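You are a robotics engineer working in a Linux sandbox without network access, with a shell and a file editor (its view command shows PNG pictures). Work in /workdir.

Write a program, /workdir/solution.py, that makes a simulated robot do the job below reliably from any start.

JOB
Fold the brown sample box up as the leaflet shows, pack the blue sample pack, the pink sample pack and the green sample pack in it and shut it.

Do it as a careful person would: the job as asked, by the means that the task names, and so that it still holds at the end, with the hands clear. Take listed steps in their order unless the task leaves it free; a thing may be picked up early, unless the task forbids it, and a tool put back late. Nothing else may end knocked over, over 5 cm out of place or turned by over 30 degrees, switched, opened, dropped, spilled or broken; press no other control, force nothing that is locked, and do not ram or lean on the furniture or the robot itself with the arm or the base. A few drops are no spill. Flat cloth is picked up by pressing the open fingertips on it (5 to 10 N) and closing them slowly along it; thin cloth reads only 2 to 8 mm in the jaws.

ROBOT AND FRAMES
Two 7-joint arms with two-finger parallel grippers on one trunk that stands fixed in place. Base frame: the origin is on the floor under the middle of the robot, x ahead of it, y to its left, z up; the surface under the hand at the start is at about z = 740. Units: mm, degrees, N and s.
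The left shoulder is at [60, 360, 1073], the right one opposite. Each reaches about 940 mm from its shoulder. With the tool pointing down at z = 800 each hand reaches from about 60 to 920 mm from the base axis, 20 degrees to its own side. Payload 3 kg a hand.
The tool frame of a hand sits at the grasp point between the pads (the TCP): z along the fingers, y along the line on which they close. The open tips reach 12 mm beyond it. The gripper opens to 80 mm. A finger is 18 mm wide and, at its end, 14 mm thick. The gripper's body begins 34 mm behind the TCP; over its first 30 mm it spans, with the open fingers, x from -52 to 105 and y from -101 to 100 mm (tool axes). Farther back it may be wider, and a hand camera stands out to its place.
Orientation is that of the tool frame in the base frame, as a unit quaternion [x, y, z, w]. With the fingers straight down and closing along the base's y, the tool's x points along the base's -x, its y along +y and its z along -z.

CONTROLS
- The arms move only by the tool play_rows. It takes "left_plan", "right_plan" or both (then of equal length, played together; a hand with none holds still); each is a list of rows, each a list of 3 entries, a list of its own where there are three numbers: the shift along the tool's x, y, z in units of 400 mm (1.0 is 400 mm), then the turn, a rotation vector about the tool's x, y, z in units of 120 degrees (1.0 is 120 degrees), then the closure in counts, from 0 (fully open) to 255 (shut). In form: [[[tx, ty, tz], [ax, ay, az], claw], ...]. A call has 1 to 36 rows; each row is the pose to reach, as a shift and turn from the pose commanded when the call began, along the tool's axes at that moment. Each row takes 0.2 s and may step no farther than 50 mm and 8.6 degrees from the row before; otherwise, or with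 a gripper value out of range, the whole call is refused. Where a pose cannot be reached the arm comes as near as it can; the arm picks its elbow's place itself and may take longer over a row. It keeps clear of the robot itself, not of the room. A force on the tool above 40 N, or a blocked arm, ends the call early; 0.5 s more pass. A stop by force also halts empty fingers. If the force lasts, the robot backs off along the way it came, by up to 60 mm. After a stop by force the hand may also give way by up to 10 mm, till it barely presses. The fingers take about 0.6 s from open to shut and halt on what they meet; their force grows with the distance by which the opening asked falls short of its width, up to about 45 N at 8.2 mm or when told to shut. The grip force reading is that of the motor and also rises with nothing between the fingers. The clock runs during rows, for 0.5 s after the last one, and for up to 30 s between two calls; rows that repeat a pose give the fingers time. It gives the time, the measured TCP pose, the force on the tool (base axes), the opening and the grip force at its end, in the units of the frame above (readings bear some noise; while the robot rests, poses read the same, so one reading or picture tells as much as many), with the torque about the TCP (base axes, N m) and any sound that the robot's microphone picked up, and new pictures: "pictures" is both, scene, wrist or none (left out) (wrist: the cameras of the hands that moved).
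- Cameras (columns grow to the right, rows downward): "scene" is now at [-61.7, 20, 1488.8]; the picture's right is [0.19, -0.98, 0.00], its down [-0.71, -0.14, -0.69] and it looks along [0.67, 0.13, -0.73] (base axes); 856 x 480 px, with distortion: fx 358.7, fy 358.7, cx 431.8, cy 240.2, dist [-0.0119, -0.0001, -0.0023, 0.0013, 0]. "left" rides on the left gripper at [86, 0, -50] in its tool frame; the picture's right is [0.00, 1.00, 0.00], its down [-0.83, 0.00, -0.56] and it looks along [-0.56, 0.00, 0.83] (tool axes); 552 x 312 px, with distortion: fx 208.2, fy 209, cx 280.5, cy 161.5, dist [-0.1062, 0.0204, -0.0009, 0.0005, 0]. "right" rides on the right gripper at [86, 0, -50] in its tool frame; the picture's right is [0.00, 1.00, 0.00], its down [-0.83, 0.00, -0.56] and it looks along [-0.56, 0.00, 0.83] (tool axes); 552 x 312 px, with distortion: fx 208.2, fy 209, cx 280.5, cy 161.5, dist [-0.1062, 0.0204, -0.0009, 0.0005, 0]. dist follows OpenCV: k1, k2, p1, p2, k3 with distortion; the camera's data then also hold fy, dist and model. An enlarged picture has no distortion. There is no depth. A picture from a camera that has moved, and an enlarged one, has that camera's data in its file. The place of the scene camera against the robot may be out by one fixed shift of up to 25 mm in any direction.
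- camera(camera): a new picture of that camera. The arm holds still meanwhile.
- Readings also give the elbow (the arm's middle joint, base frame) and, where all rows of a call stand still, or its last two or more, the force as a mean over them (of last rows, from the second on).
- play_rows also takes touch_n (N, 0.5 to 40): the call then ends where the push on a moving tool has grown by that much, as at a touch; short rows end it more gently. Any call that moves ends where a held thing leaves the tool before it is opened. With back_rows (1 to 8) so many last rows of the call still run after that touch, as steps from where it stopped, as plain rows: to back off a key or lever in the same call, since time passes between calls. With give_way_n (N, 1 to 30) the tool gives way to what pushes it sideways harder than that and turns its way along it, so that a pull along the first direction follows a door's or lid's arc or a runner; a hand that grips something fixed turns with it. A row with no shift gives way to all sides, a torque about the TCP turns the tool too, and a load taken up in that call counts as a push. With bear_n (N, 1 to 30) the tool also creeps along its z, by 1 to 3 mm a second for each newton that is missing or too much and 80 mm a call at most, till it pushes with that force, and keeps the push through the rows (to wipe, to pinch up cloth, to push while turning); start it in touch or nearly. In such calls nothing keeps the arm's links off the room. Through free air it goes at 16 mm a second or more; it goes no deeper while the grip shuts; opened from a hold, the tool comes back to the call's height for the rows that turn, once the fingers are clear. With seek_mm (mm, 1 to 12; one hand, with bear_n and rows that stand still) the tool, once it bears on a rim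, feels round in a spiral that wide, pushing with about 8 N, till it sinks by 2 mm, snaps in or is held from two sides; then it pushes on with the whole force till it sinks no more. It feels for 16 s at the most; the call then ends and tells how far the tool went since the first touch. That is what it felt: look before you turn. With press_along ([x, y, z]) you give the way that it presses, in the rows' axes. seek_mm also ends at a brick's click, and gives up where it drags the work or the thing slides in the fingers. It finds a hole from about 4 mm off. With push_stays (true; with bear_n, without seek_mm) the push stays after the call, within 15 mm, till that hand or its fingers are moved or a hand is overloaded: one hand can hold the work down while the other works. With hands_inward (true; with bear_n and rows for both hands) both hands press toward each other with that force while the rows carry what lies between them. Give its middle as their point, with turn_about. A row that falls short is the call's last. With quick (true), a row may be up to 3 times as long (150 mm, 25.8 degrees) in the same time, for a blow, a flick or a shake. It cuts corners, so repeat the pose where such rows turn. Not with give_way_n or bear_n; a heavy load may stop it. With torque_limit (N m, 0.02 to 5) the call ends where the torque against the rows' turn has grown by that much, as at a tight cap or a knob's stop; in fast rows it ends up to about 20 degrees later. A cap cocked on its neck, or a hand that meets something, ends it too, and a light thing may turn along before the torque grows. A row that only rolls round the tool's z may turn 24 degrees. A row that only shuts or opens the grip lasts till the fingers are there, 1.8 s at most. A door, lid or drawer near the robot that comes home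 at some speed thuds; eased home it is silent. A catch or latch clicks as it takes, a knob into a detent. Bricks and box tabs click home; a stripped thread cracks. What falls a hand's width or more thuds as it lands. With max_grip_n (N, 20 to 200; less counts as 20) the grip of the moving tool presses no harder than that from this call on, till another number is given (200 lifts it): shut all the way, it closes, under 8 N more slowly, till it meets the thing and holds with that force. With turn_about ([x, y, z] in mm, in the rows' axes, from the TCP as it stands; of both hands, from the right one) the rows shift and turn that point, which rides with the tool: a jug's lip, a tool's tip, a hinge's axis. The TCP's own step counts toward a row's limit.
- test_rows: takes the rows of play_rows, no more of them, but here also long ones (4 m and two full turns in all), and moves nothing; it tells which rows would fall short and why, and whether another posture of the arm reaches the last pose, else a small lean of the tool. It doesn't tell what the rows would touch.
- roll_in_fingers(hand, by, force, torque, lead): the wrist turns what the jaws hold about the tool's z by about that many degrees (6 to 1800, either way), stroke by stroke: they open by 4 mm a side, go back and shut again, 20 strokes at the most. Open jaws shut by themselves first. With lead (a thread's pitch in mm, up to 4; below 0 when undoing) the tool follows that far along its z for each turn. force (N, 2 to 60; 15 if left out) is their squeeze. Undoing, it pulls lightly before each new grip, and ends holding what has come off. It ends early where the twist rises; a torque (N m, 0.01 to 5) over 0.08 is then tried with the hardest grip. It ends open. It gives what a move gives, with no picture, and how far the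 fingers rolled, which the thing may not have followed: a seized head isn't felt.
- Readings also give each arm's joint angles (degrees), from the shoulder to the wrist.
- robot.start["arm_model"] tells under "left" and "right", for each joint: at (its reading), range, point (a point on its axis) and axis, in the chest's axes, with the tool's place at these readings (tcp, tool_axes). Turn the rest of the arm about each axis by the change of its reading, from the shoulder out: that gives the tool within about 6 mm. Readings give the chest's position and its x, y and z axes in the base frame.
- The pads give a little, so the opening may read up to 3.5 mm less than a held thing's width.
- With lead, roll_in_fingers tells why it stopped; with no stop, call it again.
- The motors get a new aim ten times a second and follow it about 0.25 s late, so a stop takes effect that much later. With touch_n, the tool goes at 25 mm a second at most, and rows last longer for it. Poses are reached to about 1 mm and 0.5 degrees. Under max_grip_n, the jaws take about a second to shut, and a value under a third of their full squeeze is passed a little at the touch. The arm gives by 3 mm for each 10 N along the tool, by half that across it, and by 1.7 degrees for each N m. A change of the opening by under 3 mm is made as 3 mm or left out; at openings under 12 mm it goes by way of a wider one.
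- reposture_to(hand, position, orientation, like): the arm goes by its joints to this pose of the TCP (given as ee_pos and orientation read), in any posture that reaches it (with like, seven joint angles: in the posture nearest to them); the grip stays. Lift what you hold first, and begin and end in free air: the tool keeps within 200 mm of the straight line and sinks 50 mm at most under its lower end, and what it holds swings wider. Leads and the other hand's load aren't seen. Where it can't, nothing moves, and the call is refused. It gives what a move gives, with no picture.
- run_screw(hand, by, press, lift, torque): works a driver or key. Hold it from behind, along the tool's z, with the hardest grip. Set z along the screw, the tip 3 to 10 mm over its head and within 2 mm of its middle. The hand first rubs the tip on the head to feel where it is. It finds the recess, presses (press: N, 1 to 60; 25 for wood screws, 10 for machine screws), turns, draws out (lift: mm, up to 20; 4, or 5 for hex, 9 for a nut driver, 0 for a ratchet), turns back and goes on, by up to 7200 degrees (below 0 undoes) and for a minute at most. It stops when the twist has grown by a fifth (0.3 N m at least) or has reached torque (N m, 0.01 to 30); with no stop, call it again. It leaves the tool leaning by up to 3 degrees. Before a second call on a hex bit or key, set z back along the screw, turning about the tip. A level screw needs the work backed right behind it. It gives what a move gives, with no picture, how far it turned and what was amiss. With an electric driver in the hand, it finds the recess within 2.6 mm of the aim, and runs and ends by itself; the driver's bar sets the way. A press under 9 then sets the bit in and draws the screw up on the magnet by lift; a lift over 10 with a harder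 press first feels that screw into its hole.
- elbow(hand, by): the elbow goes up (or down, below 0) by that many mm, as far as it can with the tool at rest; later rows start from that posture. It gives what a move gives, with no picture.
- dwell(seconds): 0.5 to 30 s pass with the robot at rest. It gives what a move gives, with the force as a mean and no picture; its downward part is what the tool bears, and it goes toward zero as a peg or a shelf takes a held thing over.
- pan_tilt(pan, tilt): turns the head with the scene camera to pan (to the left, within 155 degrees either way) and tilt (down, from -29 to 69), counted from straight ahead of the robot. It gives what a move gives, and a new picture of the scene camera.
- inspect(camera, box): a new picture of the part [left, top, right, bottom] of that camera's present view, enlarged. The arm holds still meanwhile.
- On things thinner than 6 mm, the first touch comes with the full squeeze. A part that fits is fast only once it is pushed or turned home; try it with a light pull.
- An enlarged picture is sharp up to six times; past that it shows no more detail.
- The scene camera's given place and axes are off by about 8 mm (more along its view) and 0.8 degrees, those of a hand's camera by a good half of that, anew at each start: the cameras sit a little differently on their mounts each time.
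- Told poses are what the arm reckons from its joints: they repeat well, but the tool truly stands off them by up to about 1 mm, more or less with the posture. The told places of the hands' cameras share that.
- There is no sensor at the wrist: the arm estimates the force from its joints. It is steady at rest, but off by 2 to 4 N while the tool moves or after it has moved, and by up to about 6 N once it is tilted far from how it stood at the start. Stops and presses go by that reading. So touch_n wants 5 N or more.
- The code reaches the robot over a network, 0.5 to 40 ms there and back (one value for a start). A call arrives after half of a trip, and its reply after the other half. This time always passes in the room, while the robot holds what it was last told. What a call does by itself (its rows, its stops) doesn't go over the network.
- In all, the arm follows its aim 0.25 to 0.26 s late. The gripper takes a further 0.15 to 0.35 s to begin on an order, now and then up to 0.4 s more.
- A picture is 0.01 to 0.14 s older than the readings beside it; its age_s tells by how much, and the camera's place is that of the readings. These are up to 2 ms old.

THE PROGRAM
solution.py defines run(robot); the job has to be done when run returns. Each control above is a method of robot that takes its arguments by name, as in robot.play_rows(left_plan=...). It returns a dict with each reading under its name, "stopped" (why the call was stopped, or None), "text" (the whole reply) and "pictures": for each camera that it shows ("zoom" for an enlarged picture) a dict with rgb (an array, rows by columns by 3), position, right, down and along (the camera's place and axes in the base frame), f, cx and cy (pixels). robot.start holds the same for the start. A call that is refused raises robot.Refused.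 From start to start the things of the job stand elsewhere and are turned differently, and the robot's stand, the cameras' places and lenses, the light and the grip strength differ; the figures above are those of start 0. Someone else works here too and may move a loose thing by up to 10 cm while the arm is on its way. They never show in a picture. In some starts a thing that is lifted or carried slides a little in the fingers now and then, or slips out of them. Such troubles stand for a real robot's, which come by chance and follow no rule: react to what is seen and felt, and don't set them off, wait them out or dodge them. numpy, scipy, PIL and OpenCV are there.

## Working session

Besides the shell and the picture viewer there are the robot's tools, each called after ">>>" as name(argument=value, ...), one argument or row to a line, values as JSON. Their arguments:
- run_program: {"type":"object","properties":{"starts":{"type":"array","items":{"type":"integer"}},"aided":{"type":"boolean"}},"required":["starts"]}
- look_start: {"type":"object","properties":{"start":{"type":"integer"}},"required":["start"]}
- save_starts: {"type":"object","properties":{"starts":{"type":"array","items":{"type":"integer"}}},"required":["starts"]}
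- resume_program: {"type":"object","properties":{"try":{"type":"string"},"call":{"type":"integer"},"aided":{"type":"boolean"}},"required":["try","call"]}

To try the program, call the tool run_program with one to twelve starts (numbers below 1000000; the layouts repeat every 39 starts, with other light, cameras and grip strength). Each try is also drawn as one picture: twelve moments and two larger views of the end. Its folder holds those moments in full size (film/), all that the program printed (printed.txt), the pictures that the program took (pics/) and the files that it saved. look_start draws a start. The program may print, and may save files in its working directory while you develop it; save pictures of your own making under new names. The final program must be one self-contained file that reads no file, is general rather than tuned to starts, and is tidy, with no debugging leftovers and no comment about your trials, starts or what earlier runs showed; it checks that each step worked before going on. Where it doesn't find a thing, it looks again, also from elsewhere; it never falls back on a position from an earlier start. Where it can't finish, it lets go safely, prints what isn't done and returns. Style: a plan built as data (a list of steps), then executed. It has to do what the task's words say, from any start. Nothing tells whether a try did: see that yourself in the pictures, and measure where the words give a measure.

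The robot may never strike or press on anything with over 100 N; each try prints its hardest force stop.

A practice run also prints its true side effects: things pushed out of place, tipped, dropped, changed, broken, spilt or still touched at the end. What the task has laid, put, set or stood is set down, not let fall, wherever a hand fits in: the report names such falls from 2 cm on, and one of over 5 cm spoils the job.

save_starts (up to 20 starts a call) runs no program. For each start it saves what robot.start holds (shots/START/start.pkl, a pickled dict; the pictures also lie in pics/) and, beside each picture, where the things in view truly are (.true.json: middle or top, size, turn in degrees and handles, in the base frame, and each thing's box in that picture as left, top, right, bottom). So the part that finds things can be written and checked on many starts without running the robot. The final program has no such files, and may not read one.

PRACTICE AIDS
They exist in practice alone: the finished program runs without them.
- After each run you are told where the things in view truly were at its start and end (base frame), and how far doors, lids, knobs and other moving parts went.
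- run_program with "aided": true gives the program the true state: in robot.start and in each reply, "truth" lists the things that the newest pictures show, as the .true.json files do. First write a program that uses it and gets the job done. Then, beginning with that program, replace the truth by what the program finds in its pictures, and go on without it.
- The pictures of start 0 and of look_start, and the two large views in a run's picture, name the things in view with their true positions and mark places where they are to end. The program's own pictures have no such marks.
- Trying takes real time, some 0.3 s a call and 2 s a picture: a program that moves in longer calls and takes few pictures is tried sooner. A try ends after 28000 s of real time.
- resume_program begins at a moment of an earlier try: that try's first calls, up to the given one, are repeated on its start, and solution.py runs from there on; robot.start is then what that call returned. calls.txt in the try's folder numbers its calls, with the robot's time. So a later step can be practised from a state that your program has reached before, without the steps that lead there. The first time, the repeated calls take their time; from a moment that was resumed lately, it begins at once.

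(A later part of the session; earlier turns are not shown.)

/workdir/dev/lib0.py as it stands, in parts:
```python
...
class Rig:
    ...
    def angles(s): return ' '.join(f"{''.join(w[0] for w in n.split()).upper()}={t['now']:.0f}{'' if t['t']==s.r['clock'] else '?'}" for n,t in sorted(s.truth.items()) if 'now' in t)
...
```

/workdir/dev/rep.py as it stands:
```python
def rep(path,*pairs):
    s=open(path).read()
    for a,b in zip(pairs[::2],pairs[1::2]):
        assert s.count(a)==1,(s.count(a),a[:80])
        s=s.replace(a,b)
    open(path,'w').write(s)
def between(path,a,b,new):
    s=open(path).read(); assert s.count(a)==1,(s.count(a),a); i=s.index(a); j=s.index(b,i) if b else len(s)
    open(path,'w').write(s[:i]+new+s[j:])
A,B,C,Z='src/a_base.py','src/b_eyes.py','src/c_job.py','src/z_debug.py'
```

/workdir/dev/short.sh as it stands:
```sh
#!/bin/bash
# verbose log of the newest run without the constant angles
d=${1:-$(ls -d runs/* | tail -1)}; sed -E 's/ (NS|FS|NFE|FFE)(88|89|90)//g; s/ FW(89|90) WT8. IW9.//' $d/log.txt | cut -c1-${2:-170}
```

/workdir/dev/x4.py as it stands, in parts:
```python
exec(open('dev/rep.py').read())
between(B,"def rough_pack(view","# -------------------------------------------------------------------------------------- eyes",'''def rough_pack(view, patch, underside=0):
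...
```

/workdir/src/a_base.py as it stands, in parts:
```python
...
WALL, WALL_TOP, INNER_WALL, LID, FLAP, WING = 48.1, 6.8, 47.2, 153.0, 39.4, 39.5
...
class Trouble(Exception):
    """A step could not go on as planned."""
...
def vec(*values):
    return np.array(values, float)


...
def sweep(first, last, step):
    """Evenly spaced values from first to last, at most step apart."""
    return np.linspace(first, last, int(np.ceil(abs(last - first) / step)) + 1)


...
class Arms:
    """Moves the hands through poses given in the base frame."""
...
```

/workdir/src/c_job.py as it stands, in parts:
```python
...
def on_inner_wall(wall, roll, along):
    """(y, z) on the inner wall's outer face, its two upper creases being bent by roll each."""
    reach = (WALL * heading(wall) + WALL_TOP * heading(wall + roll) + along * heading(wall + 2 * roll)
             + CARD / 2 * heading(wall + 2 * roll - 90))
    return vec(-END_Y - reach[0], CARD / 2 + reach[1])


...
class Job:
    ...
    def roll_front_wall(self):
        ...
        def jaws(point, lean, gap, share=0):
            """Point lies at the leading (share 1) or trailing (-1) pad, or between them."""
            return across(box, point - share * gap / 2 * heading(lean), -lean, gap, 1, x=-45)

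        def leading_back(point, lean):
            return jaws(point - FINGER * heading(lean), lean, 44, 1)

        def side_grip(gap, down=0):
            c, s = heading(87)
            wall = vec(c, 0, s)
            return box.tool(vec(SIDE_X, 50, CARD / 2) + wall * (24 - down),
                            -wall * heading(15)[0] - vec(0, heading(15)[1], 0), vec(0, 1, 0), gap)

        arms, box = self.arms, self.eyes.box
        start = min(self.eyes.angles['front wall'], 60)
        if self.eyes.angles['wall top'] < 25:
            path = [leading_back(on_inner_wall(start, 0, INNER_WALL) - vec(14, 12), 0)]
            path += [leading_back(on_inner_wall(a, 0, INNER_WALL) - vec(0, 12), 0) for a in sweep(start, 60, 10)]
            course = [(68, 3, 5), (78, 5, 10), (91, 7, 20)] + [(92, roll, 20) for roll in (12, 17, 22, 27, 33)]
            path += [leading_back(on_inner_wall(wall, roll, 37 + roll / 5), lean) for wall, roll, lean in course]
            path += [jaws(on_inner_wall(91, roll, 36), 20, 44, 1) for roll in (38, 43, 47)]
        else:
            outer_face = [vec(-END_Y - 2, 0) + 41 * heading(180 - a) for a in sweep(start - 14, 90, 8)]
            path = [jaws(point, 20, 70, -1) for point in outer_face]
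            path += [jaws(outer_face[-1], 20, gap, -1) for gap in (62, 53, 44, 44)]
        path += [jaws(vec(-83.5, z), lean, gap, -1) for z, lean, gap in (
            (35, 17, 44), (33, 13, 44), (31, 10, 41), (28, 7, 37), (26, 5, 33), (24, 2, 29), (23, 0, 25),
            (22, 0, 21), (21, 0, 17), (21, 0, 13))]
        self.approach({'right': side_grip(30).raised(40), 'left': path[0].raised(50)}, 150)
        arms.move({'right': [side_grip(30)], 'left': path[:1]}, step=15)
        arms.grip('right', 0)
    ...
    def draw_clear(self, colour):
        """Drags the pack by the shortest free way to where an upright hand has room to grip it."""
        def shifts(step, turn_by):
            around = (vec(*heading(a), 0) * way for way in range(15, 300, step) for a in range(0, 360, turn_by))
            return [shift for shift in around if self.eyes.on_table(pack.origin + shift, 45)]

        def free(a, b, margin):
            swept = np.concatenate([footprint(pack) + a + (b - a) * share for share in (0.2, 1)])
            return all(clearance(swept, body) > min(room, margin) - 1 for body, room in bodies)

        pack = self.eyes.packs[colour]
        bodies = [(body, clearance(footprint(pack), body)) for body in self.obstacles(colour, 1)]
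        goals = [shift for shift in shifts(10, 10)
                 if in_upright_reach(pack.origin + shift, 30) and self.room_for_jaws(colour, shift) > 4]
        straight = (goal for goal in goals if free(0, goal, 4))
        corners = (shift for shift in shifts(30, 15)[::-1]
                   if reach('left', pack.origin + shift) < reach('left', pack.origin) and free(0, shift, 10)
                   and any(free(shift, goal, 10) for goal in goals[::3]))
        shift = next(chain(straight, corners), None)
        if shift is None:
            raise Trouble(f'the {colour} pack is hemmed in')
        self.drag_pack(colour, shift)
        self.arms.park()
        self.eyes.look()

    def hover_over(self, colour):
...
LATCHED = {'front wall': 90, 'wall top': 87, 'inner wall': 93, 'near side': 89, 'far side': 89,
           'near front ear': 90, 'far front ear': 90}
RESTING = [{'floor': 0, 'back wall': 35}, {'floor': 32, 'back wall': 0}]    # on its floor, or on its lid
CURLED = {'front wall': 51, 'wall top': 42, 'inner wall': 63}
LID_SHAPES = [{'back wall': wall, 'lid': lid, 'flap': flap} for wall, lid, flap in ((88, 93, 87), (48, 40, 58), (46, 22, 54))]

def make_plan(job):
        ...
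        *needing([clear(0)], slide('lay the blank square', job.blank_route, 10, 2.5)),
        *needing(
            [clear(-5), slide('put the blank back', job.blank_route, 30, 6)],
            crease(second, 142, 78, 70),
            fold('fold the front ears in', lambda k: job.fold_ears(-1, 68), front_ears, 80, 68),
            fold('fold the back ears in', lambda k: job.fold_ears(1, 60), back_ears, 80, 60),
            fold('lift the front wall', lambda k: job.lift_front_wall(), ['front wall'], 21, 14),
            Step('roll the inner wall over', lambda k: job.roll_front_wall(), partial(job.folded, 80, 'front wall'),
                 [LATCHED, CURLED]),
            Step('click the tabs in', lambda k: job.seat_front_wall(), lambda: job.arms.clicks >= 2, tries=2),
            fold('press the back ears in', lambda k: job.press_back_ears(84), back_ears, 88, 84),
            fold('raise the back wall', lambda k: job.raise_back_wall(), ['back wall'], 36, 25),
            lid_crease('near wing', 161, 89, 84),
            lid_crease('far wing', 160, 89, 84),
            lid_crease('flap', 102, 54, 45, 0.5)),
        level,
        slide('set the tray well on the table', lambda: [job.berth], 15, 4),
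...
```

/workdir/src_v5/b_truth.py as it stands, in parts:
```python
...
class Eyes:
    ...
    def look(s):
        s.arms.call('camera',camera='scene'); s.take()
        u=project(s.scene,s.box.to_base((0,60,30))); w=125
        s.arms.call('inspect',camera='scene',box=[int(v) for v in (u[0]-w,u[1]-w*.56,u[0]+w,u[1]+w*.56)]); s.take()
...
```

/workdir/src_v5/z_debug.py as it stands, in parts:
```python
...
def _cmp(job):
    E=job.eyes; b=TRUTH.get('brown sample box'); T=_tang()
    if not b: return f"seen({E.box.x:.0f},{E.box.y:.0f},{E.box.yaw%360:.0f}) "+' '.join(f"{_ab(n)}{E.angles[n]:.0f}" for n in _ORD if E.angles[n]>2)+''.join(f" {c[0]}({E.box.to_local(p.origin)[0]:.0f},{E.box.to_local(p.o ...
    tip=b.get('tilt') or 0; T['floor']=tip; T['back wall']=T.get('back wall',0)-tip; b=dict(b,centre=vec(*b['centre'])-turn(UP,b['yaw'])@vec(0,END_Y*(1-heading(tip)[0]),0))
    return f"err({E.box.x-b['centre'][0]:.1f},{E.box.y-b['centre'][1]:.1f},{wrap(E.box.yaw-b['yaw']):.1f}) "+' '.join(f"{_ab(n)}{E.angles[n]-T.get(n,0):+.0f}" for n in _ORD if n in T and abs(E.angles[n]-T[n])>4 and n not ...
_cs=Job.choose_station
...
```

>>> resume_program(
  try="091_start41",
  call=127,
  aided=true,
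)

```text
start 41: the program ran to its end; ended at 273 s after 29 calls; force stops 0; side effects: sample box inner is still touched; sample box right side is still touched; picture: runs/097_start41/film.png
truly, at the start (base frame, mm): brown sample box middle [622.0, -61.0, 741.0], turned 176.0 degrees; blue sample pack middle [504.0, 286.0, 749.0], turned -129.0 degrees; brown sample box inside top [622.0, -63.0, 743.0], turned 176.0 degrees; pink sample pack middle [654.0, 263.0, 749.0], turned -16.0 degrees; green sample pack middle [780.0, 136.0, 749.0], turned -33.0 degrees; brown sample box right back ear middle [499.0, -157.0, 741.0], turned to 0.0 degrees (shut 90.0, open 0.0); brown sample box back wall middle [614.0, -167.0, 741.0], turned to -0.0 degrees (shut 90.0, open 0.0); brown sample box right side middle [507.0, -52.0, 741.0], turned to 0.0 degrees (shut 90.0, open 0.0); brown sample box right lid wing middle [501.0, -262.0, 741.0], turned to 0.0 degrees (shut 90.0, open 0.0); brown sample box lid middle [606.0, -267.0, 741.0], turned to 0.0 degrees (shut 90.0, open 0.0); brown sample box right front ear middle [515.0, 55.0, 741.0], turned to -0.0 degrees (shut 90.0, open 0.0); brown sample box left back ear middle [729.0, -175.0, 741.0], turned to 0.0 degrees (shut 90.0, open 0.0); brown sample box inner wall middle [634.0, 98.0, 741.0], turned to 0.0 degrees (shut 90.0, open 0.0); brown sample box front wall middle [630.0, 44.0, 741.0], turned to -0.0 degrees (shut 90.0, open 0.0); brown sample box lid flap middle [599.0, -363.0, 741.0], turned to 0.0 degrees (shut 90.0, open 0.0); brown sample box left lid wing middle [711.0, -278.0, 741.0], turned to 0.0 degrees (shut 90.0, open 0.0)
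truly, at the end (base frame, mm): brown sample box middle [526.0, -42.0, 743.0], turned 178.0 degrees; blue sample pack middle [504.0, 286.0, 749.0], turned -129.0 degrees; brown sample box inside top [526.0, -43.0, 744.0], turned 178.0 degrees; pink sample pack middle [654.0, 263.0, 749.0], turned -16.0 degrees; green sample pack middle [780.0, 136.0, 749.0], turned -33.0 degrees; brown sample box right back ear middle [457.0, -123.0, 767.0], turned to 79.0 degrees (shut 90.0, open 0.0); brown sample box right side middle [433.0, -39.0, 766.0], turned to 87.7 degrees (shut 90.0, open 0.0); brown sample box inner wall middle [528.0, 54.0, 820.0], turned to 5.9 degrees (shut 90.0, open 0.0); brown sample box wall top middle [528.0, 53.0, 793.0], turned to 6.7 degrees (shut 90.0, open 0.0); brown sample box left front ear middle [597.0, 37.0, 774.0], turned to 85.2 degrees (shut 90.0, open 0.0); brown sample box front wall middle [528.0, 46.0, 766.0], turned to 75.3 degrees (shut 90.0, open 0.0); brown sample box back wall middle [523.0, -147.0, 743.0], turned to 0.1 degrees (shut 90.0, open 0.0); brown sample box right front ear middle [465.0, 39.0, 767.0], turned to 88.2 degrees (shut 90.0, open 0.0); brown sample box right lid wing middle [415.0, -248.0, 741.0], turned to -0.0 degrees (shut 90.0, open 0.0); brown sample box left side middle [623.0, -44.0, 767.0], turned to 75.9 degrees (shut 90.0, open 0.0); brown sample box lid middle [520.0, -248.0, 743.0], turned to -0.1 degrees (shut 90.0, open 0.0)
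truly, parts that move: brown sample box right back ear turns from 90 (shut) to 0 (open) degrees: 0 at the start, 0 to 79.1 on the way, 79 at the end; brown sample box back wall turns from 90 (shut) to 0 (open) degrees: -0 at the start, -0 to 0.1 on the way, 0.1 at the end; brown sample box right side turns from 90 (shut) to 0 (open) degrees: 0 at the start, 0 to 88 on the way, 87.7 at the end; brown sample box right lid wing turns from 90 (shut) to 0 (open) degrees: 0 at the start, 0 to 0 on the way, -0 at the end; brown sample box lid turns from 90 (shut) to 0 (open) degrees: 0 at the start, -0.1 to 0 on the way, -0.1 at the end; brown sample box right front ear turns from 90 (shut) to 0 (open) degrees: -0 at the start, -0 to 88.2 on the way, 88.2 at the end; brown sample box left back ear turns from 90 (shut) to 0 (open) degrees: 0 at the start, 0 to 79.8 on the way, 79.7 at the end; brown sample box inner wall turns from 90 (shut) to 0 (open) degrees: 0 at the start, 0 to 6.2 on the way, 5.9 at the end
```

```bash
cd /workdir && sed -E 's/ (NBE|FBE)[0-9]+//g' $(ls -d runs/* | tail -1)/log.txt | tail -n +7 | paste - - | sed -E 's/ +/ /g' | cut -c1-200
```

```text
 10 L[-44.5 -184.3 79.3] f[0.4 -2.1 -1.6] w43.7 g0 box(525,-41,179) NS87 NFE84 FFE79 FW46 WT5 IW4	 11 L[-44.9 -182.1 80.8] f[1.4 -1.6 -1.4] w43.7 g0 box(525,-41,179) NS87 NFE84 FFE79 FW47 WT5 IW4
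 R [-0.6 -1.7 9.3] 38.3 2.6	 12 L[-44.8 -179.5 82.8] f[1.7 -1.7 -0.8] w43.7 g0 box(525,-41,179) NS87 NFE84 FFE79 FW48 WT6 IW5
 R [-0.2 -1.3 9. ] 38.5 2.6	 13 L[-44.9 -177.4 84.2] f[1.8 -1.8 -0.7] w43.7 g0 box(525,-41,179) NS87 NFE85 FFE79 FW49 WT6 IW5
 R [-0.5 -1.3 9.2] 37.8 2.6	 14 L[-45.0 -174.7 85.8] f[1.6 -1.9 -0.3] w43.7 g0 box(525,-41,179) NS87 NFE85 FFE79 FW50 WT6 IW6
 R [-0.2 -1.6 8.9] 38.0 2.6	 15 L[-45.0 -172.9 87.2] f[1.6 -2.2 -0.1] w43.7 g0 box(525,-41,179) NS87 NFE85 FFE79 FW52 WT6 IW6
 R [-0.4 -1.4 9.2] 38.5 2.6	 16 L[-44.9 -170.4 88.8] f[2.3 -1.3 -0.9] w43.7 g0 box(525,-41,179) NS87 NFE85 FFE79 FW53 WT7 IW6
 R [-0.7 -1.7 8.7] 38.4 2.6	 17 L[-44.8 -167.2 90.2] f[1.8 -1.8 1.4] w43.7 g0 box(525,-41,179) NS87 NFE86 FFE79 FW55 WT7 IW6
 R [-0.3 -1.6 9. ] 38.2 2.6	 18 L[-44.8 -163.5 91.7] f[0.6 -0.8 -0.6] w43.7 g0 box(525,-41,179) NS87 NFE86 FFE80 FW57 WT7 IW6
 R [-0.4 -1.5 9.2] 37.8 2.6	 19 L[-44.7 -160.8 92.8] f[1.2 0.2 -0.4] w43.7 g0 box(525,-41,179) NS87 FS77 NFE86 FFE80 FW59 WT7 IW6
 R [-0.6 -1.7 8.3] 37.9 2.6	 21 L[-45.0 -157.3 94.0] f[0.9 1.4 -1.2] w43.7 g0 box(526,-41,179) NS87 FS77 NFE86 FFE81 FW60 WT7 IW6
 R [-0.4 -1.7 9.3] 37.7 2.6	 22 L[-44.9 -153.2 95.4] f[0.9 1.2 0.1] w43.7 g0 box(526,-41,179,t1) NS88 FS77 NFE87 FFE81 FW63 WT7 IW6
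 R [-0.4 -2.3 8.7] 38.2 2.6	 23 L[-44.3 -150.3 96.9] f[2.3 0.7 -1.2] w43.7 g0 box(526,-41,179,t1) NS88 FS77 NFE87 FFE82 FW64 WT7 IW6
 R [ 0. -1.2 8.3] 37.9 2.6	 24 L[-44.9 -147.6 96.8] f[1.2 1.9 -1.0] w43.7 g0 box(526,-42,178,t1) NS88 FS76 NFE87 FFE82 FW66 WT7 IW6
 R [-0.7 -1.6 9.4] 37.7 2.6	 25 L[-44.9 -144.7 97.1] f[2.4 0.7 -1.9] w43.7 g0 box(526,-42,178,t1) NS88 FS76 NFE87 FFE83 FW68 WT7 IW6
 R [-0.1 -1.7 8.9] 38.1 2.6	 26 L[-44.7 -141.6 97.5] f[2.1 0.5 -1.0] w43.7 g0 box(526,-42,178,t1) NS88 FS76 NFE88 FFE83 FW69 WT7 IW6
 R [ 0.1 -1.5 8.5] 38.1 2.6	 27 L[-44.5 -139.1 97.6] f[1.7 -0.6 -0.5] w43.7 g0 box(526,-41,178,t1) NS88 FS76 NFE88 FFE84 FW71 WT7 IW6
 R [-0.2 -1.9 8.7] 38.3 2.6	 28 L[-44.8 -135.4 97.8] f[0.4 -0.3 -0.2] w43.7 g0 box(526,-42,178,t1) NS88 FS76 NFE88 FFE84 FW73 WT7 IW6
 R [-0.3 -2. 8.6] 37.9 2.6	 29 L[-44.6 -132.8 98.1] f[-0.4 0.2 -0.1] w43.7 g0 box(526,-42,178,t1) NS88 FS76 NFE88 FFE85 FW75 WT7 IW6
 R [-0.1 -2. 8.9] 38.0 2.6	
```

```bash
cd /workdir && python3 - <<'E'
exec(open('dev/rep.py').read())
rep(C,"""        start = min(self.eyes.angles['front wall'], 60)
        if self.eyes.angles['wall top'] < 25:
            path = [leading_back(on_inner_wall(start, 0, INNER_WALL) - vec(14, 12), 0)]
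            path += [leading_back(on_inner_wall(a, 0, INNER_WALL) - vec(0, 12), 0) for a in sweep(start, 60, 10)]
            course = [(68, 3, 5), (78, 5, 10), (91, 7, 20)] + [(92, roll, 20) for roll in (12, 17, 22, 27, 33)]
            path += [leading_back(on_inner_wall(wall, roll, 37 + roll / 5), lean) for wall, roll, lean in course]
            path += [jaws(on_inner_wall(91, roll, 36), 20, 44, 1) for roll in (38, 43, 47)]
        else:
""","""        start, rolled = min(self.eyes.angles['front wall'], 60), self.eyes.angles['wall top'] + self.eyes.angles['inner wall']
        over_the_top = [jaws(on_inner_wall(91, roll, 36), 20, 44, 1) for roll in (38, 43, 47)]
        if rolled < 22:
            path = [leading_back(on_inner_wall(start, 0, INNER_WALL) - vec(14, 12), 0)]
            path += [leading_back(on_inner_wall(a, 0, INNER_WALL) - vec(0, 12), 0) for a in sweep(start, 60, 10)]
            course = [(68, 3, 5), (78, 5, 10), (91, 7, 20)] + [(92, roll, 20) for roll in (12, 17, 22, 27, 33)]
            path += [leading_back(on_inner_wall(wall, roll, 37 + roll / 5), lean) for wall, roll, lean in course]
            path += over_the_top
        elif rolled < 75:
            course = np.linspace((start - 14, rolled / 2, 22), (92, 33, 42), 9)
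            path = [leading_back(on_inner_wall(*point), 20) for point in course] + over_the_top
        else:
""",
"""CURLED = {'front wall': 51, 'wall top': 42, 'inner wall': 63}
""","""PART_ROLLED = [{'front wall': 50, 'wall top': 41, 'inner wall': bend} for bend in (0, 63)]
""","[LATCHED, CURLED]),","[LATCHED, *PART_ROLLED]),")
rep(Z," and n not in('wall top','inner wall'))"," and (n not in('wall top','inner wall') or 'roll' in _STEP[0]))",
"    s.look()\nEyes.survey","    s.look(LOOK)\nLOOK=()\nEyes.survey")
E
./mr 096_start41 43 'roll the inner' "SPLIT=[9,26]; UNTIL='press the back'; LOOK=[LATCHED,*PART_ROLLED]; _STEP[0]='roll'"
```

```text
state of call 43
```

>>> resume_program(
  try="096_start41",
  call=171,
  aided=true,
)

```text
start 41: the program ran to its end; ended at 348 s after 37 calls; force stops 2, the hardest at 48 N; side effects: sample box right side is still touched; picture: runs/098_start41/film.png
truly, at the start (base frame, mm): brown sample box middle [622.0, -61.0, 741.0], turned 176.0 degrees; blue sample pack middle [504.0, 286.0, 749.0], turned -129.0 degrees; brown sample box inside top [622.0, -63.0, 743.0], turned 176.0 degrees; pink sample pack middle [654.0, 263.0, 749.0], turned -16.0 degrees; green sample pack middle [780.0, 136.0, 749.0], turned -33.0 degrees; brown sample box right back ear middle [499.0, -157.0, 741.0], turned to 0.0 degrees (shut 90.0, open 0.0); brown sample box back wall middle [614.0, -167.0, 741.0], turned to -0.0 degrees (shut 90.0, open 0.0); brown sample box right side middle [507.0, -52.0, 741.0], turned to 0.0 degrees (shut 90.0, open 0.0); brown sample box right lid wing middle [501.0, -262.0, 741.0], turned to 0.0 degrees (shut 90.0, open 0.0); brown sample box lid middle [606.0, -267.0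, 741.0], turned to 0.0 degrees (shut 90.0, open 0.0); brown sample box right front ear middle [515.0, 55.0, 741.0], turned to -0.0 degrees (shut 90.0, open 0.0); brown sample box left back ear middle [729.0, -175.0, 741.0], turned to 0.0 degrees (shut 90.0, open 0.0); brown sample box inner wall middle [634.0, 98.0, 741.0], turned to 0.0 degrees (shut 90.0, open 0.0); brown sample box front wall middle [630.0, 44.0, 741.0], turned to -0.0 degrees (shut 90.0, open 0.0); brown sample box lid flap middle [599.0, -363.0, 741.0], turned to 0.0 degrees (shut 90.0, open 0.0); brown sample box left lid wing middle [711.0, -278.0, 741.0], turned to 0.0 degrees (shut 90.0, open 0.0)
truly, at the end (base frame, mm): brown sample box middle [521.0, -468.0, 811.0], turned 170.0 degrees; blue sample pack middle [504.0, 286.0, 749.0], turned -129.0 degrees; pink sample pack middle [654.0, 263.0, 749.0], turned -16.0 degrees; green sample pack middle [780.0, 136.0, 749.0], turned -33.0 degrees; brown sample box right back ear middle [471.0, -529.0, 905.0], turned to 78.9 degrees (shut 90.0, open 0.0); brown sample box right side middle [445.0, -448.0, 884.0], turned to 56.1 degrees (shut 90.0, open 0.0); brown sample box back wall middle [520.0, -570.0, 838.0], turned to -1.9 degrees (shut 90.0, open 0.0); brown sample box right front ear middle [474.0, -368.0, 862.0], turned to 79.3 degrees (shut 90.0, open 0.0); brown sample box right lid wing middle [429.0, -656.0, 918.0], turned to -0.0 degrees (shut 90.0, open 0.0); brown sample box left back ear middle [595.0, -553.0, 818.0], turned to 79.5 degrees (shut 90.0, open 0.0); brown sample box lid middle [517.0, -668.0, 860.0], turned to -0.8 degrees (shut 90.0, open 0.0); brown sample box front wall middle [532.0, -370.0, 801.0], turned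 to 50.6 degrees (shut 90.0, open 0.0); brown sample box inner wall middle [558.0, -355.0, 838.0], turned to 21.6 degrees (shut 90.0, open 0.0); brown sample box wall top middle [544.0, -351.0, 815.0], turned to 40.4 degrees (shut 90.0, open 0.0); brown sample box left side middle [614.0, -477.0, 779.0], turned to 78.9 degrees (shut 90.0, open 0.0); brown sample box left front ear middle [594.0, -391.0, 776.0], turned to 78.7 degrees (shut 90.0, open 0.0)
truly, parts that move: brown sample box right back ear turns from 90 (shut) to 0 (open) degrees: 0 at the start, 0 to 79.1 on the way, 78.9 at the end; brown sample box back wall turns from 90 (shut) to 0 (open) degrees: -0 at the start, -1.9 to 0.2 on the way, -1.9 at the end; brown sample box right side turns from 90 (shut) to 0 (open) degrees: 0 at the start, 0 to 87.9 on the way, 56.1 at the end; brown sample box right lid wing turns from 90 (shut) to 0 (open) degrees: 0 at the start, 0 to 0 on the way, -0 at the end; brown sample box lid turns from 90 (shut) to 0 (open) degrees: 0 at the start, -0.8 to 0 on the way, -0.8 at the end; brown sample box right front ear turns from 90 (shut) to 0 (open) degrees: -0 at the start, -0 to 105.3 on the way, 79.3 at the end; brown sample box left back ear turns from 90 (shut) to 0 (open) degrees: 0 at the start, 0 to 79.8 on the way, 79.5 at the end; brown sample box inner wall turns from 90 (shut) to 0 (open) degrees: 0 at the start, 0 to 47.9 on the way, 21.6 at the end
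roll the inner wall over: stopped in row 4 (right hand): the force on the tool passed its limit at 40 N (the readings are from after the stop); the commanded pose is now the measured one
roll the inner wall over: stopped in row 4 (right hand): the force on the tool passed its limit at 48 N (the readings are from after the stop); the commanded pose is now the measured one
the box is nowhere to be seen
Not done: roll the inner wall over; click the tabs in; press the back ears in; raise the back wall; fold the near wing up; fold the far wing up; fold the flap up; set the tray down; set the tray well on the table; pack the blue pack; pack the pink pack; make room for the green pack; pack the green pack; leave room for the wings; shut the lid
```

```bash
cd /workdir && dev/short.sh | sed -E 's/ (NBE|FBE)[0-9]+//g' | head -45; sed -n '126,129p;168,173p' runs/096_start41/calls.txt
```

```text
edge 442 left 500 station 522 -40 box(526,-42,178)  b(33,-327,9,53) p(-117,-309,9,-14) g(-248,-187,9,-31) err(8.6,-7.8,1.1) 
4 t297 roll the inner wall over 
      5 L[-45.1 -157.8 109.1] f[1.7 1.1 -2.4] w44.2 g0 R[93.1 53.2 77.0] f[-1.0 -0.1 0.5] w29.6 g0 box(526,-42,178) NS79 FS79 NFE80 FFE79 FW52 WT41 IW22
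   ! 7 stopped in row 4 (right hand): the force on the tool passed its limit  : 1, the hardest at 40 N
      7 L[-45.1 -158.2 80.4] f[1.1 -1.0 -0.1] w44.2 g0 R[94.3 52.9 62.4] f[-0.0 1.0 4.7] w29.6 g0 box(527,-42,178,t1) NS78 FS79 NFE80 FFE79 FW52 WT41 IW22
   TROUBLE stopped in row 4 (right hand): the force on the tool passed its limit at 40 N (the readings are from after the stop); the commanded pose is now the measured on
      8 L[-45.1 -179.1 136.7] f[1.2 -1.1 -0.9] w44.2 g0 box(527,-42,178) NS76 FS79 NFE80 FFE79 FW51 WT41 IW22
      9 R[94.9 53.1 62.9] f[-0.5 1.9 -0.8] w41.6 g0 box(527,-42,178) NS75 FS79 NFE80 FFE79 FW51 WT41 IW22
      10 R[97.9 68.4 120.2] f[-0.1 0.8 -1.3] w41.6 g0 box(527,-42,178) NS75 FS79 NFE80 FFE79 FW51 WT41 IW22
      11 L[-45.3 -179.0 229.6] f[2.5 -0.3 -3.1] w44.2 g0 box(527,-42,178) NS75 FS79 NFE80 FFE79 FW51 WT41 IW22
      12 L[-6.4 -302.4 230.8] f[2.7 0.0 -2.4] w44.2 g0 box(527,-42,178) NS75 FS79 NFE80 FFE79 FW51 WT41 IW22
      13 L[33.0 -425.4 230.6] f[2.6 -0.6 -1.2] w44.2 g0 box(527,-42,178) NS75 FS79 NFE80 FFE79 FW51 WT41 IW22
      14 L[71.8 -548.0 230.2] f[3.3 -0.9 0.0] w44.2 g0 box(527,-42,178) NS75 FS79 NFE80 FFE79 FW51 WT41 IW22
      15 L[72.5 -549.4 190.6] f[1.7 0.4 -2.1] w44.2 g0 box(527,-42,178) NS75 FS79 NFE80 FFE79 FW51 WT41 IW22
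      16 R[98.6 67.4 230.7] f[-0.5 0.9 -1.7] w41.6 g0 box(527,-42,178) NS75 FS79 NFE80 FFE79 FW51 WT41 IW22
      17 R[59.5 450.4 230.4] f[-2.2 0.4 -1.3] w41.6 g0 box(527,-42,178) NS75 FS79 NFE80 FFE79 FW51 WT41 IW22
      18 R[58.9 450.9 190.9] f[-1.6 0.8 -0.5] w41.6 g0 box(527,-42,178) NS75 FS79 NFE80 FFE79 FW51 WT41 IW22
22 t324 roll the inner wall over #2 <- box(527,-42,178) NS75 FS79 NFE80 FFE79 FW51 WT41 IW22 err(8.8,-7.5,1.1) WT+16 IW-21
      23 L[73.6 -548.2 189.9] f[2.5 -0.4 -0.9] w44.2 g0 R[59.2 451.0 189.9] f[-1.7 -0.7 -0.8] w41.6 g0 box(527,-42,178) NS75 FS79 NFE80 FFE79 FW51 WT41 IW22
      24 L[33.8 -418.0 189.6] f[2.2 0.6 -0.7] w44.2 g0 R[70.3 317.8 190.3] f[-1.3 2.7 -1.0] w29.6 g0 box(527,-42,178) NS75 FS79 NFE80 FFE79 FW51 WT41 IW22
      25 L[-5.5 -288.4 189.9] f[2.5 -1.1 0.8] w44.2 g0 R[81.8 186.2 189.7] f[0.2 0.9 -0.4] w29.6 g0 box(527,-42,178) NS75 FS79 NFE80 FFE79 FW51 WT41 IW22
      26 L[-45.0 -158.4 190.4] f[0.6 1.7 -1.1] w44.2 g0 R[93.1 52.5 189.7] f[-0.6 0.3 -1.1] w29.6 g0 box(527,-42,178) NS75 FS79 NFE80 FFE79 FW51 WT41 IW22
      27 L[-45.0 -157.9 109.0] f[3.3 -0.5 0.2] w44.2 g0 R[93.7 53.4 76.8] f[-0.7 0.6 -0.9] w29.6 g0 box(527,-42,178) NS75 FS79 NFE80 FFE79 FW51 WT41 IW22
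   ! 29 stopped in row 4 (right hand): the force on the tool passed its limit  : 2, the hardest at 48 N
      29 L[-45.7 -158.8 67.5] f[0.1 0.6 -0.2] w44.2 g0 R[96.8 53.1 54.6] f[0.2 1.7 5.4] w29.6 g0 box(517,-40,179,t6) NS87 FS79 NFE85 FFE79 FW51 WT41 IW22
   TROUBLE stopped in row 4 (right hand): the force on the tool passed its limit at 48 N (the readings are from after the stop); the commanded pose is now the measured on
      30 L[-45.7 -180.0 124.2] f[1.4 -0.3 -2.0] w44.2 g0 box(517,-40,179,t4) NS86 FS79 NFE84 FFE79 FW51 WT41 IW22
      31 R[95.4 53.2 56.1] f[-0.5 2.1 1.9] w41.3 g0 box(513,-41,179,t2) NS85 FS79 NFE83 FFE79 FW51 WT40 IW22
      32 R[99.1 68.9 111.8] f[-0.2 0.4 -1.6] w41.6 g0 box(503,-56,179,t15) NS71 FS79 NFE80 FFE79 FW51 WT40 IW22
      33 L[74.3 -548.8 190.0] f[2.2 -0.5 -1.1] w44.2 g0 box(503,-56,179,t15) NS72 FS79 NFE80 FFE79 FW51 WT40 IW22
      34 R[59.5 452.2 189.7] f[-1.2 1.7 -2.1] w41.6 g0 box(520,-468,170,t37) NS57 FS79 NFE79 FFE79 FW51 WT40 IW22
   FAILED with the box is nowhere to be seen
end 37
126 246.6 s camera
127 247.4 s inspect
128 248.2 s reposture_to
129 248.9 s reposture_to
168 292.3 s reposture_to
169 293.3 s reposture_to
170 293.3 s camera
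171 294.4 s inspect
172 300.3 s play_rows
173 300.3 s inspect
```

```bash
cd /workdir && cat >> src/z_debug.py <<'E'
CUT=[]
_mv3=Arms.move
def _dmv3(s,paths,step=45.0,**o):
    if CUT and 'roll' in _STEP[0] and list(paths)==['left'] and len(paths['left'])>15:
        _mv3(s,{'left':paths['left'][:CUT.pop(0)]},step,**o); raise Trouble('cut')
    _mv3(s,paths,step,**o)
Arms.move=_dmv3
E
./mr 091_start49 131 'roll the inner' "CUT=[14]; SPLIT=[24,44]; UNTIL='press the back'"; grep "roll the" runs/091_start49/log.txt
```

```text
state of call 123
133 t262 roll the inner wall over 
```

```bash
cd /workdir && ./mr 091_start49 133 'roll the inner' "CUT=[14]; SPLIT=[24,44]; UNTIL='press the back'"
```

```text
state of call 133
```

>>> resume_program(
  try="091_start49",
  call=133,
  aided=true,
)

```text
start 49: the program ran to its end; ended at 369 s after 76 calls; force stops 0; side effects: none; picture: runs/099_start49/film.png
truly, at the start (base frame, mm): brown sample box middle [577.0, 4.0, 741.0], turned -179.0 degrees; blue sample pack middle [639.0, 332.0, 749.0], turned -175.0 degrees; brown sample box inside top [577.0, 2.0, 743.0], turned -179.0 degrees; pink sample pack middle [569.0, 249.0, 749.0], turned -6.0 degrees; green sample pack middle [843.0, 336.0, 749.0], turned 37.0 degrees; brown sample box left back ear middle [694.0, -100.0, 741.0], turned to 0.0 degrees (shut 90.0, open 0.0); brown sample box back wall middle [579.0, -102.0, 741.0], turned to -0.0 degrees (shut 90.0, open 0.0); brown sample box left lid wing middle [686.0, -204.0, 741.0], turned to 0.0 degrees (shut 90.0, open 0.0); brown sample box lid middle [580.0, -202.0, 741.0], turned to 0.0 degrees (shut 90.0, open 0.0); brown sample box left side middle [693.0, 6.0,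 741.0], turned to 0.0 degrees (shut 90.0, open 0.0); brown sample box inner wall middle [575.0, 164.0, 741.0], turned to 0.0 degrees (shut 90.0, open 0.0); brown sample box lid flap middle [582.0, -298.0, 741.0], turned to 0.0 degrees (shut 90.0, open 0.0); brown sample box right back ear middle [463.0, -103.0, 741.0], turned to 0.0 degrees (shut 90.0, open 0.0); brown sample box right lid wing middle [475.0, -207.0, 741.0], turned to 0.0 degrees (shut 90.0, open 0.0); brown sample box wall top middle [576.0, 137.0, 741.0], turned to -0.0 degrees (shut 90.0, open 0.0); leaflet middle [941.0, -34.0, 873.0], turned -92.0 degrees
truly, at the end (base frame, mm): brown sample box middle [576.0, -43.0, 741.0], turned 178.0 degrees; blue sample pack middle [639.0, 332.0, 749.0], turned -175.0 degrees; brown sample box inside top [576.0, -45.0, 743.0], turned 178.0 degrees; pink sample pack middle [569.0, 249.0, 749.0], turned -6.0 degrees; green sample pack middle [843.0, 336.0, 749.0], turned 37.0 degrees; brown sample box lid flap middle [567.0, -345.0, 742.0], turned to 0.1 degrees (shut 90.0, open 0.0); brown sample box right lid wing middle [464.0, -249.0, 742.0], turned to 0.2 degrees (shut 90.0, open 0.0); brown sample box lid middle [570.0, -249.0, 741.0], turned to -0.0 degrees (shut 90.0, open 0.0); brown sample box left lid wing middle [675.0, -255.0, 742.0], turned to 0.1 degrees (shut 90.0, open 0.0); brown sample box back wall middle [573.0, -149.0, 741.0], turned to 0.0 degrees (shut 90.0, open 0.0); brown sample box right back ear middle [508.0, -124.0, 766.0], turned to 79.1 degrees (shut 90.0, open 0.0); brown sample box left back ear middle [639.0, -128.0, 766.0], turned to 79.4 degrees (shut 90.0, open 0.0)
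truly, parts that move: brown sample box left back ear turns from 90 (shut) to 0 (open) degrees: 0 at the start, -6.4 to 138.1 on the way, 79.4 at the end; brown sample box back wall turns from 90 (shut) to 0 (open) degrees: -0 at the start, -0.4 to 0.1 on the way, 0 at the end; brown sample box left lid wing turns from 90 (shut) to 0 (open) degrees: 0 at the start, 0 to 0.2 on the way, 0.1 at the end; brown sample box lid turns from 90 (shut) to 0 (open) degrees: 0 at the start, -0.1 to 0.3 on the way, -0 at the end; brown sample box left side turns from 90 (shut) to 0 (open) degrees: 0 at the start, 0 to 137.6 on the way, 89.2 at the end; brown sample box inner wall turns from 90 (shut) to 0 (open) degrees: 0 at the start, 0 to 108.9 on the way, 91 at the end; brown sample box lid flap turns from 90 (shut) to 0 (open) degrees: 0 at the start, 0 to 0.1 on the way, 0.1 at the end; brown sample box right back ear turns from 90 (shut) to 0 (open) degrees: 0 at the start, -6.8 to 136.8 on the way, 79.1 at the end
roll the inner wall over: cut
Not done: press the back ears in; raise the back wall; fold the near wing up; fold the far wing up; fold the flap up; set the tray down; set the tray well on the table; pack the blue pack; pack the pink pack; make room for the green pack; pack the green pack; leave room for the wings; shut the lid
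```

```bash
cd /workdir && dev/short.sh | sed -E 's/ (NBE|FBE)[0-9]+//g' | sed -n '6,60p'
```

```text
      9 R[93.7 52.9 36.9] f[0.4 1.0 7.3] w2.4 g37 box(572,-41,179) NS87 NFE79 FFE79 FW22
      10 L[-45.3 -67.6 68.7] f[-0.0 -6.2 2.5] w43.8 g0 box(575,-45,177) NS87 FS82 NFE105 FFE102 FW91 WT57 IW12
   TROUBLE cut
      11 L[-44.5 -86.4 123.8] f[0.2 -0.9 -0.9] w44.1 g0 box(574,-42,178) NS87 FS80 NFE84 FFE79 FW47 WT26
      12 R[93.0 52.9 37.1] f[0.1 -0.5 -0.6] w32.5 g0 box(573,-42,179) NS80 FS80 NFE79 FFE79 FW47 WT26
      13 R[96.4 69.0 91.5] f[-2.1 -0.2 -1.6] w32.5 g0 box(573,-42,179) NS80 FS80 NFE79 FFE79 FW47 WT26
      14 L[109.6 -539.5 190.0] f[0.0 -0.3 0.7] w44.1 g0 box(573,-42,179) NS80 FS80 NFE79 FFE79 FW47 WT26
      15 R[96.6 460.3 190.0] f[-0.5 -0.5 -0.3] w32.5 g0 box(573,-42,179) NS80 FS80 NFE79 FFE79 FW47 WT26
19 t290 roll the inner wall over #2 <- box(573,-42,179) NS80 FS80 NFE79 FFE79 FW47 WT26 err(2.1,0.4,-0.1) WT+9
      20 L[-45.4 -177.6 96.6] f[1.2 -0.2 -1.8] w44.1 g0 R[93.1 52.7 77.1] f[-1.2 -0.1 -0.7] w29.7 g0 box(573,-42,179) NS80 FS80 NFE79 FFE79 FW47 WT26
      22 L[-45.2 -177.3 46.9] f[0.1 -0.6 0.1] w44.1 g0 R[93.9 52.6 36.4] f[-0.6 -0.4 0.8] w29.7 g0 box(573,-42,179) NS80 FS80 NFE79 FFE79 FW47 WT26
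      23 R[93.8 52.7 36.5] f[-0.2 -0.7 1.3] w2.4 g37 box(575,-42,179) NS87 FS80 NFE84 FFE79 FW46 WT26
      24 R[93.8 52.7 36.4] f[1.0 0.9 9.1] w2.4 g37 box(575,-42,179) NS87 FS80 NFE84 FFE79 FW46 WT26
      25 L[-44.4 -169.4 57.7] f[-0.3 -0.5 0.6] w44.1 g0 box(575,-42,179) NS87 FS79 NFE84 FFE79 FW46 WT26
      26 L[-45.1 -159.4 66.8] f[-0.4 -0.6 -0.4] w44.1 g0 box(575,-42,179) NS87 FS79 NFE85 FFE79 FW51 WT26
      27 L[-44.9 -147.8 74.5] f[-0.1 -1.2 0.2] w44.1 g0 box(575,-42,179) NS87 FS78 NFE86 FFE81 FW60 WT26
      28 L[-45.1 -134.0 79.4] f[-0.7 -2.4 0.0] w44.1 g0 box(575,-42,179) NS87 FS77 NFE87 FFE84 FW70 WT26
      29 L[-44.7 -119.3 81.3] f[0.1 -1.9 -0.5] w44.1 g0 box(575,-42,179) NS87 FS76 FFE86 FW79 WT28
      30 L[-44.6 -104.7 80.7] f[-1.2 -2.9 0.8] w44.1 g0 box(575,-42,179) NS87 FS76 FFE92 FW88 WT30
      31 L[-45.0 -90.3 77.1] f[0.4 -3.3 -0.3] w43.8 g0 box(576,-43,178) NS87 FS78 FFE97 FW91 WT40 IW6
      32 L[-45.2 -76.2 71.6] f[1.0 -4.2 1.6] w43.8 g0 box(577,-44,178) NS87 FS80 NFE91 FFE100 FW91 WT52 IW10
      33 L[-45.1 -67.0 68.6] f[0.5 -5.2 2.6] w43.8 g0 box(577,-45,177) NS87 FS83 NFE95 FFE100 FW91 WT59 IW11
      34 L[-45.0 -64.9 62.7] f[-0.8 -3.9 4.0] w44.1 g0 box(577,-45,177) NS87 FS85 NFE95 FFE100 FW91 WT68 IW12
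      35 L[-45.0 -63.9 57.6] f[0.6 -4.2 3.4] w44.1 g0 box(577,-45,177) NS87 FS86 NFE96 FFE99 FW91 WT74 IW13
      36 L[-45.1 -64.3 55.2] f[-0.4 -0.1 4.2] w44.4 g1 box(577,-44,177) NFE95 FFE98 FW90 WT78 IW15
      37 L[-45.0 -63.6 52.5] f[1.0 -2.2 7.0] w44.1 g0 box(577,-44,177) NFE96 FFE98 FW91 WT79 IW22
      38 L[-44.9 -63.4 48.8] f[0.2 -1.6 6.4] w41.3 g0 box(577,-44,177) NFE94 FFE94 FW90 WT79 IW32
      39 L[-44.9 -64.8 44.6] f[0.3 -1.0 4.9] w37.4 g1 box(577,-44,178) NFE92 FFE92 FW89 WT82 IW40
      40 L[-44.5 -66.6 41.5] f[3.4 -0.9 5.1] w31.8 g4 box(576,-44,178) FW87 WT86 IW47
   ! 41 stopped in row 1 (left hand): the held thing left the tool; the comman 
      41 L[-44.5 -67.8 39.2] f[0.2 -1.0 0.9] w27.6 g3 box(576,-44,178) FW88 WT87 IW55
      42 L[-45.0 -68.2 38.3] f[2.7 -0.4 5.8] w27.6 g2 box(576,-44,178) FW88 WT88 IW56
      43 L[-45.1 -70.5 36.6] f[2.1 -1.2 4.4] w24.1 g3 box(576,-43,178) FW88 WT86 IW66
   ! 44 stopped in row 1 (left hand): the held thing left the tool; the comman 
      44 L[-44.7 -72.0 35.4] f[-0.2 -1.9 -0.2] w20.3 g4 box(576,-43,178) FW89 WT88 IW71
      45 L[-44.7 -72.3 35.2] f[0.8 -2.0 3.0] w19.9 g3 box(576,-43,178) FW89 WT89 IW71
      46 L[-44.7 -73.3 35.2] f[0.7 0.8 5.2] w17.8 g7 box(576,-43,178) FW89 WT87 IW76
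      47 L[-44.8 -74.8 35.6] f[0.4 2.2 4.2] w15.7 g18 box(576,-42,178) FW89 WT82 IW84
      48 L[-45.0 -75.2 36.0] f[0.8 2.0 5.5] w13.3 g36 box(576,-42,178) NFE91 FFE91 FW90 WT73 IW97
      49 L[-45.0 -75.3 36.0] f[0.8 1.9 5.7] w12.9 g35 box(576,-42,178) NFE91 FFE91 FW90 WT72 IW98
      50 L[-45.0 -74.6 36.6] f[0.8 0.9 0.6] w20.3 g1 box(576,-42,178) FW88 WT70 IW90
      51 L[-45.6 -75.8 36.0] f[-0.6 -0.3 0.5] w11.2 g21 box(576,-43,178) FW89 WT71 IW103
      52 L[-45.8 -75.8 35.9] f[0.7 -1.5 -0.8] w9.1 g37 box(576,-44,178) FW90 WT71 IW109
      53 L[-45.3 -74.6 36.7] f[0.7 1.4 1.3] w20.3 g1 box(576,-42,179) FW88 WT69 IW90
      54 L[-46.0 -75.5 36.4] f[-0.6 -3.3 -0.3] w10.8 g17 box(576,-43,178) FW90 WT70 IW105
      55 L[-46.2 -75.9 36.3] f[-0.4 -3.0 -0.1] w9.4 g29 box(576,-43,178) FW90 WT70 IW108
      56 L[-44.7 -74.7 36.1] f[1.1 2.0 1.6] w19.9 g1 box(576,-42,179) FW88 WT67 IW93
      57 L[-45.5 -75.5 36.4] f[-0.9 -2.0 0.4] w11.2 g17 box(576,-43,178) FW90 WT70 IW104
      58 L[-45.8 -75.9 36.4] f[0.4 -2.1 -0.1] w9.4 g28 box(576,-44,178) FW90 WT70 IW109
      59 L[-45.3 -75.0 36.7] f[1.4 2.0 2.7] w20.6 g1 box(577,-42,178) FW88 WT67 IW94
      60 L[-45.8 -76.1 36.0] f[-1.3 -2.0 -0.4] w10.1 g14 box(576,-43,178) FW90 WT70 IW107
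   ! 61 heard: click, click
      61 L[-47.1 -76.6 25.3] f[1.1 0.1 17.6] w9.4 g13 box(576,-43,178) FW90 WT80 IW100
      62 L[-47.3 -76.5 21.6] f[1.5 -1.4 18.5] w9.4 g13 box(576,-43,178) FW90 WT80 IW100
      63 L[-47.5 -76.5 19.2] f[1.1 -2.7 18.0] w9.4 g13 box(576,-43,178) FW90 WT80 IW100
```

```bash
cd /workdir && ./mr 091_start49 133 'roll the inner' "CUT=[17,13,14]; UNTIL='press the back'"
```

```text
state of call 133
```

>>> resume_program(
  try="091_start49",
  call=133,
  aided=true,
)

```text
start 49: the program ran to its end; ended at 402 s after 76 calls; force stops 0; side effects: none; picture: runs/100_start49/film.png
truly, at the start (base frame, mm): brown sample box middle [577.0, 4.0, 741.0], turned -179.0 degrees; blue sample pack middle [639.0, 332.0, 749.0], turned -175.0 degrees; brown sample box inside top [577.0, 2.0, 743.0], turned -179.0 degrees; pink sample pack middle [569.0, 249.0, 749.0], turned -6.0 degrees; green sample pack middle [843.0, 336.0, 749.0], turned 37.0 degrees; brown sample box left back ear middle [694.0, -100.0, 741.0], turned to 0.0 degrees (shut 90.0, open 0.0); brown sample box back wall middle [579.0, -102.0, 741.0], turned to -0.0 degrees (shut 90.0, open 0.0); brown sample box left lid wing middle [686.0, -204.0, 741.0], turned to 0.0 degrees (shut 90.0, open 0.0); brown sample box lid middle [580.0, -202.0, 741.0], turned to 0.0 degrees (shut 90.0, open 0.0); brown sample box left side middle [693.0, 6.0, 741.0], turned to 0.0 degrees (shut 90.0, open 0.0); brown sample box inner wall middle [575.0, 164.0, 741.0], turned to 0.0 degrees (shut 90.0, open 0.0); brown sample box lid flap middle [582.0, -298.0, 741.0], turned to 0.0 degrees (shut 90.0, open 0.0); brown sample box right back ear middle [463.0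, -103.0, 741.0], turned to 0.0 degrees (shut 90.0, open 0.0); brown sample box right lid wing middle [475.0, -207.0, 741.0], turned to 0.0 degrees (shut 90.0, open 0.0); brown sample box wall top middle [576.0, 137.0, 741.0], turned to -0.0 degrees (shut 90.0, open 0.0); leaflet middle [941.0, -34.0, 873.0], turned -92.0 degrees
truly, at the end (base frame, mm): brown sample box middle [578.0, -48.0, 741.0], turned 178.0 degrees; blue sample pack middle [639.0, 332.0, 749.0], turned -175.0 degrees; brown sample box inside top [578.0, -50.0, 743.0], turned 178.0 degrees; pink sample pack middle [569.0, 249.0, 749.0], turned -6.0 degrees; green sample pack middle [843.0, 336.0, 749.0], turned 37.0 degrees; brown sample box lid flap middle [567.0, -351.0, 742.0], turned to 0.1 degrees (shut 90.0, open 0.0); brown sample box right lid wing middle [465.0, -254.0, 742.0], turned to 0.2 degrees (shut 90.0, open 0.0); brown sample box lid middle [570.0, -255.0, 742.0], turned to -0.1 degrees (shut 90.0, open 0.0); brown sample box left lid wing middle [675.0, -262.0, 742.0], turned to 0.2 degrees (shut 90.0, open 0.0); brown sample box right back ear middle [509.0, -129.0, 766.0], turned to 79.1 degrees (shut 90.0, open 0.0); brown sample box back wall middle [574.0, -154.0, 742.0], turned to 0.0 degrees (shut 90.0, open 0.0); brown sample box left back ear middle [640.0, -134.0, 766.0], turned to 79.4 degrees (shut 90.0, open 0.0)
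truly, parts that move: brown sample box left back ear turns from 90 (shut) to 0 (open) degrees: 0 at the start, 0 to 79.8 on the way, 79.4 at the end; brown sample box back wall turns from 90 (shut) to 0 (open) degrees: -0 at the start, -0 to 0.6 on the way, 0 at the end; brown sample box left lid wing turns from 90 (shut) to 0 (open) degrees: 0 at the start, 0 to 0.2 on the way, 0.2 at the end; brown sample box lid turns from 90 (shut) to 0 (open) degrees: 0 at the start, -0.1 to 0 on the way, -0.1 at the end; brown sample box left side turns from 90 (shut) to 0 (open) degrees: 0 at the start, 0 to 89.1 on the way, 89.1 at the end; brown sample box inner wall turns from 90 (shut) to 0 (open) degrees: 0 at the start, 0 to 109.2 on the way, 91.4 at the end; brown sample box lid flap turns from 90 (shut) to 0 (open) degrees: 0 at the start, 0 to 0.1 on the way, 0.1 at the end; brown sample box right back ear turns from 90 (shut) to 0 (open) degrees: 0 at the start, 0 to 79.3 on the way, 79.1 at the end
roll the inner wall over: cut
roll the inner wall over: cut
roll the inner wall over: cut
Not done: press the back ears in; raise the back wall; fold the near wing up; fold the far wing up; fold the flap up; set the tray down; set the tray well on the table; pack the blue pack; pack the pink pack; make room for the green pack; pack the green pack; leave room for the wings; shut the lid
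```

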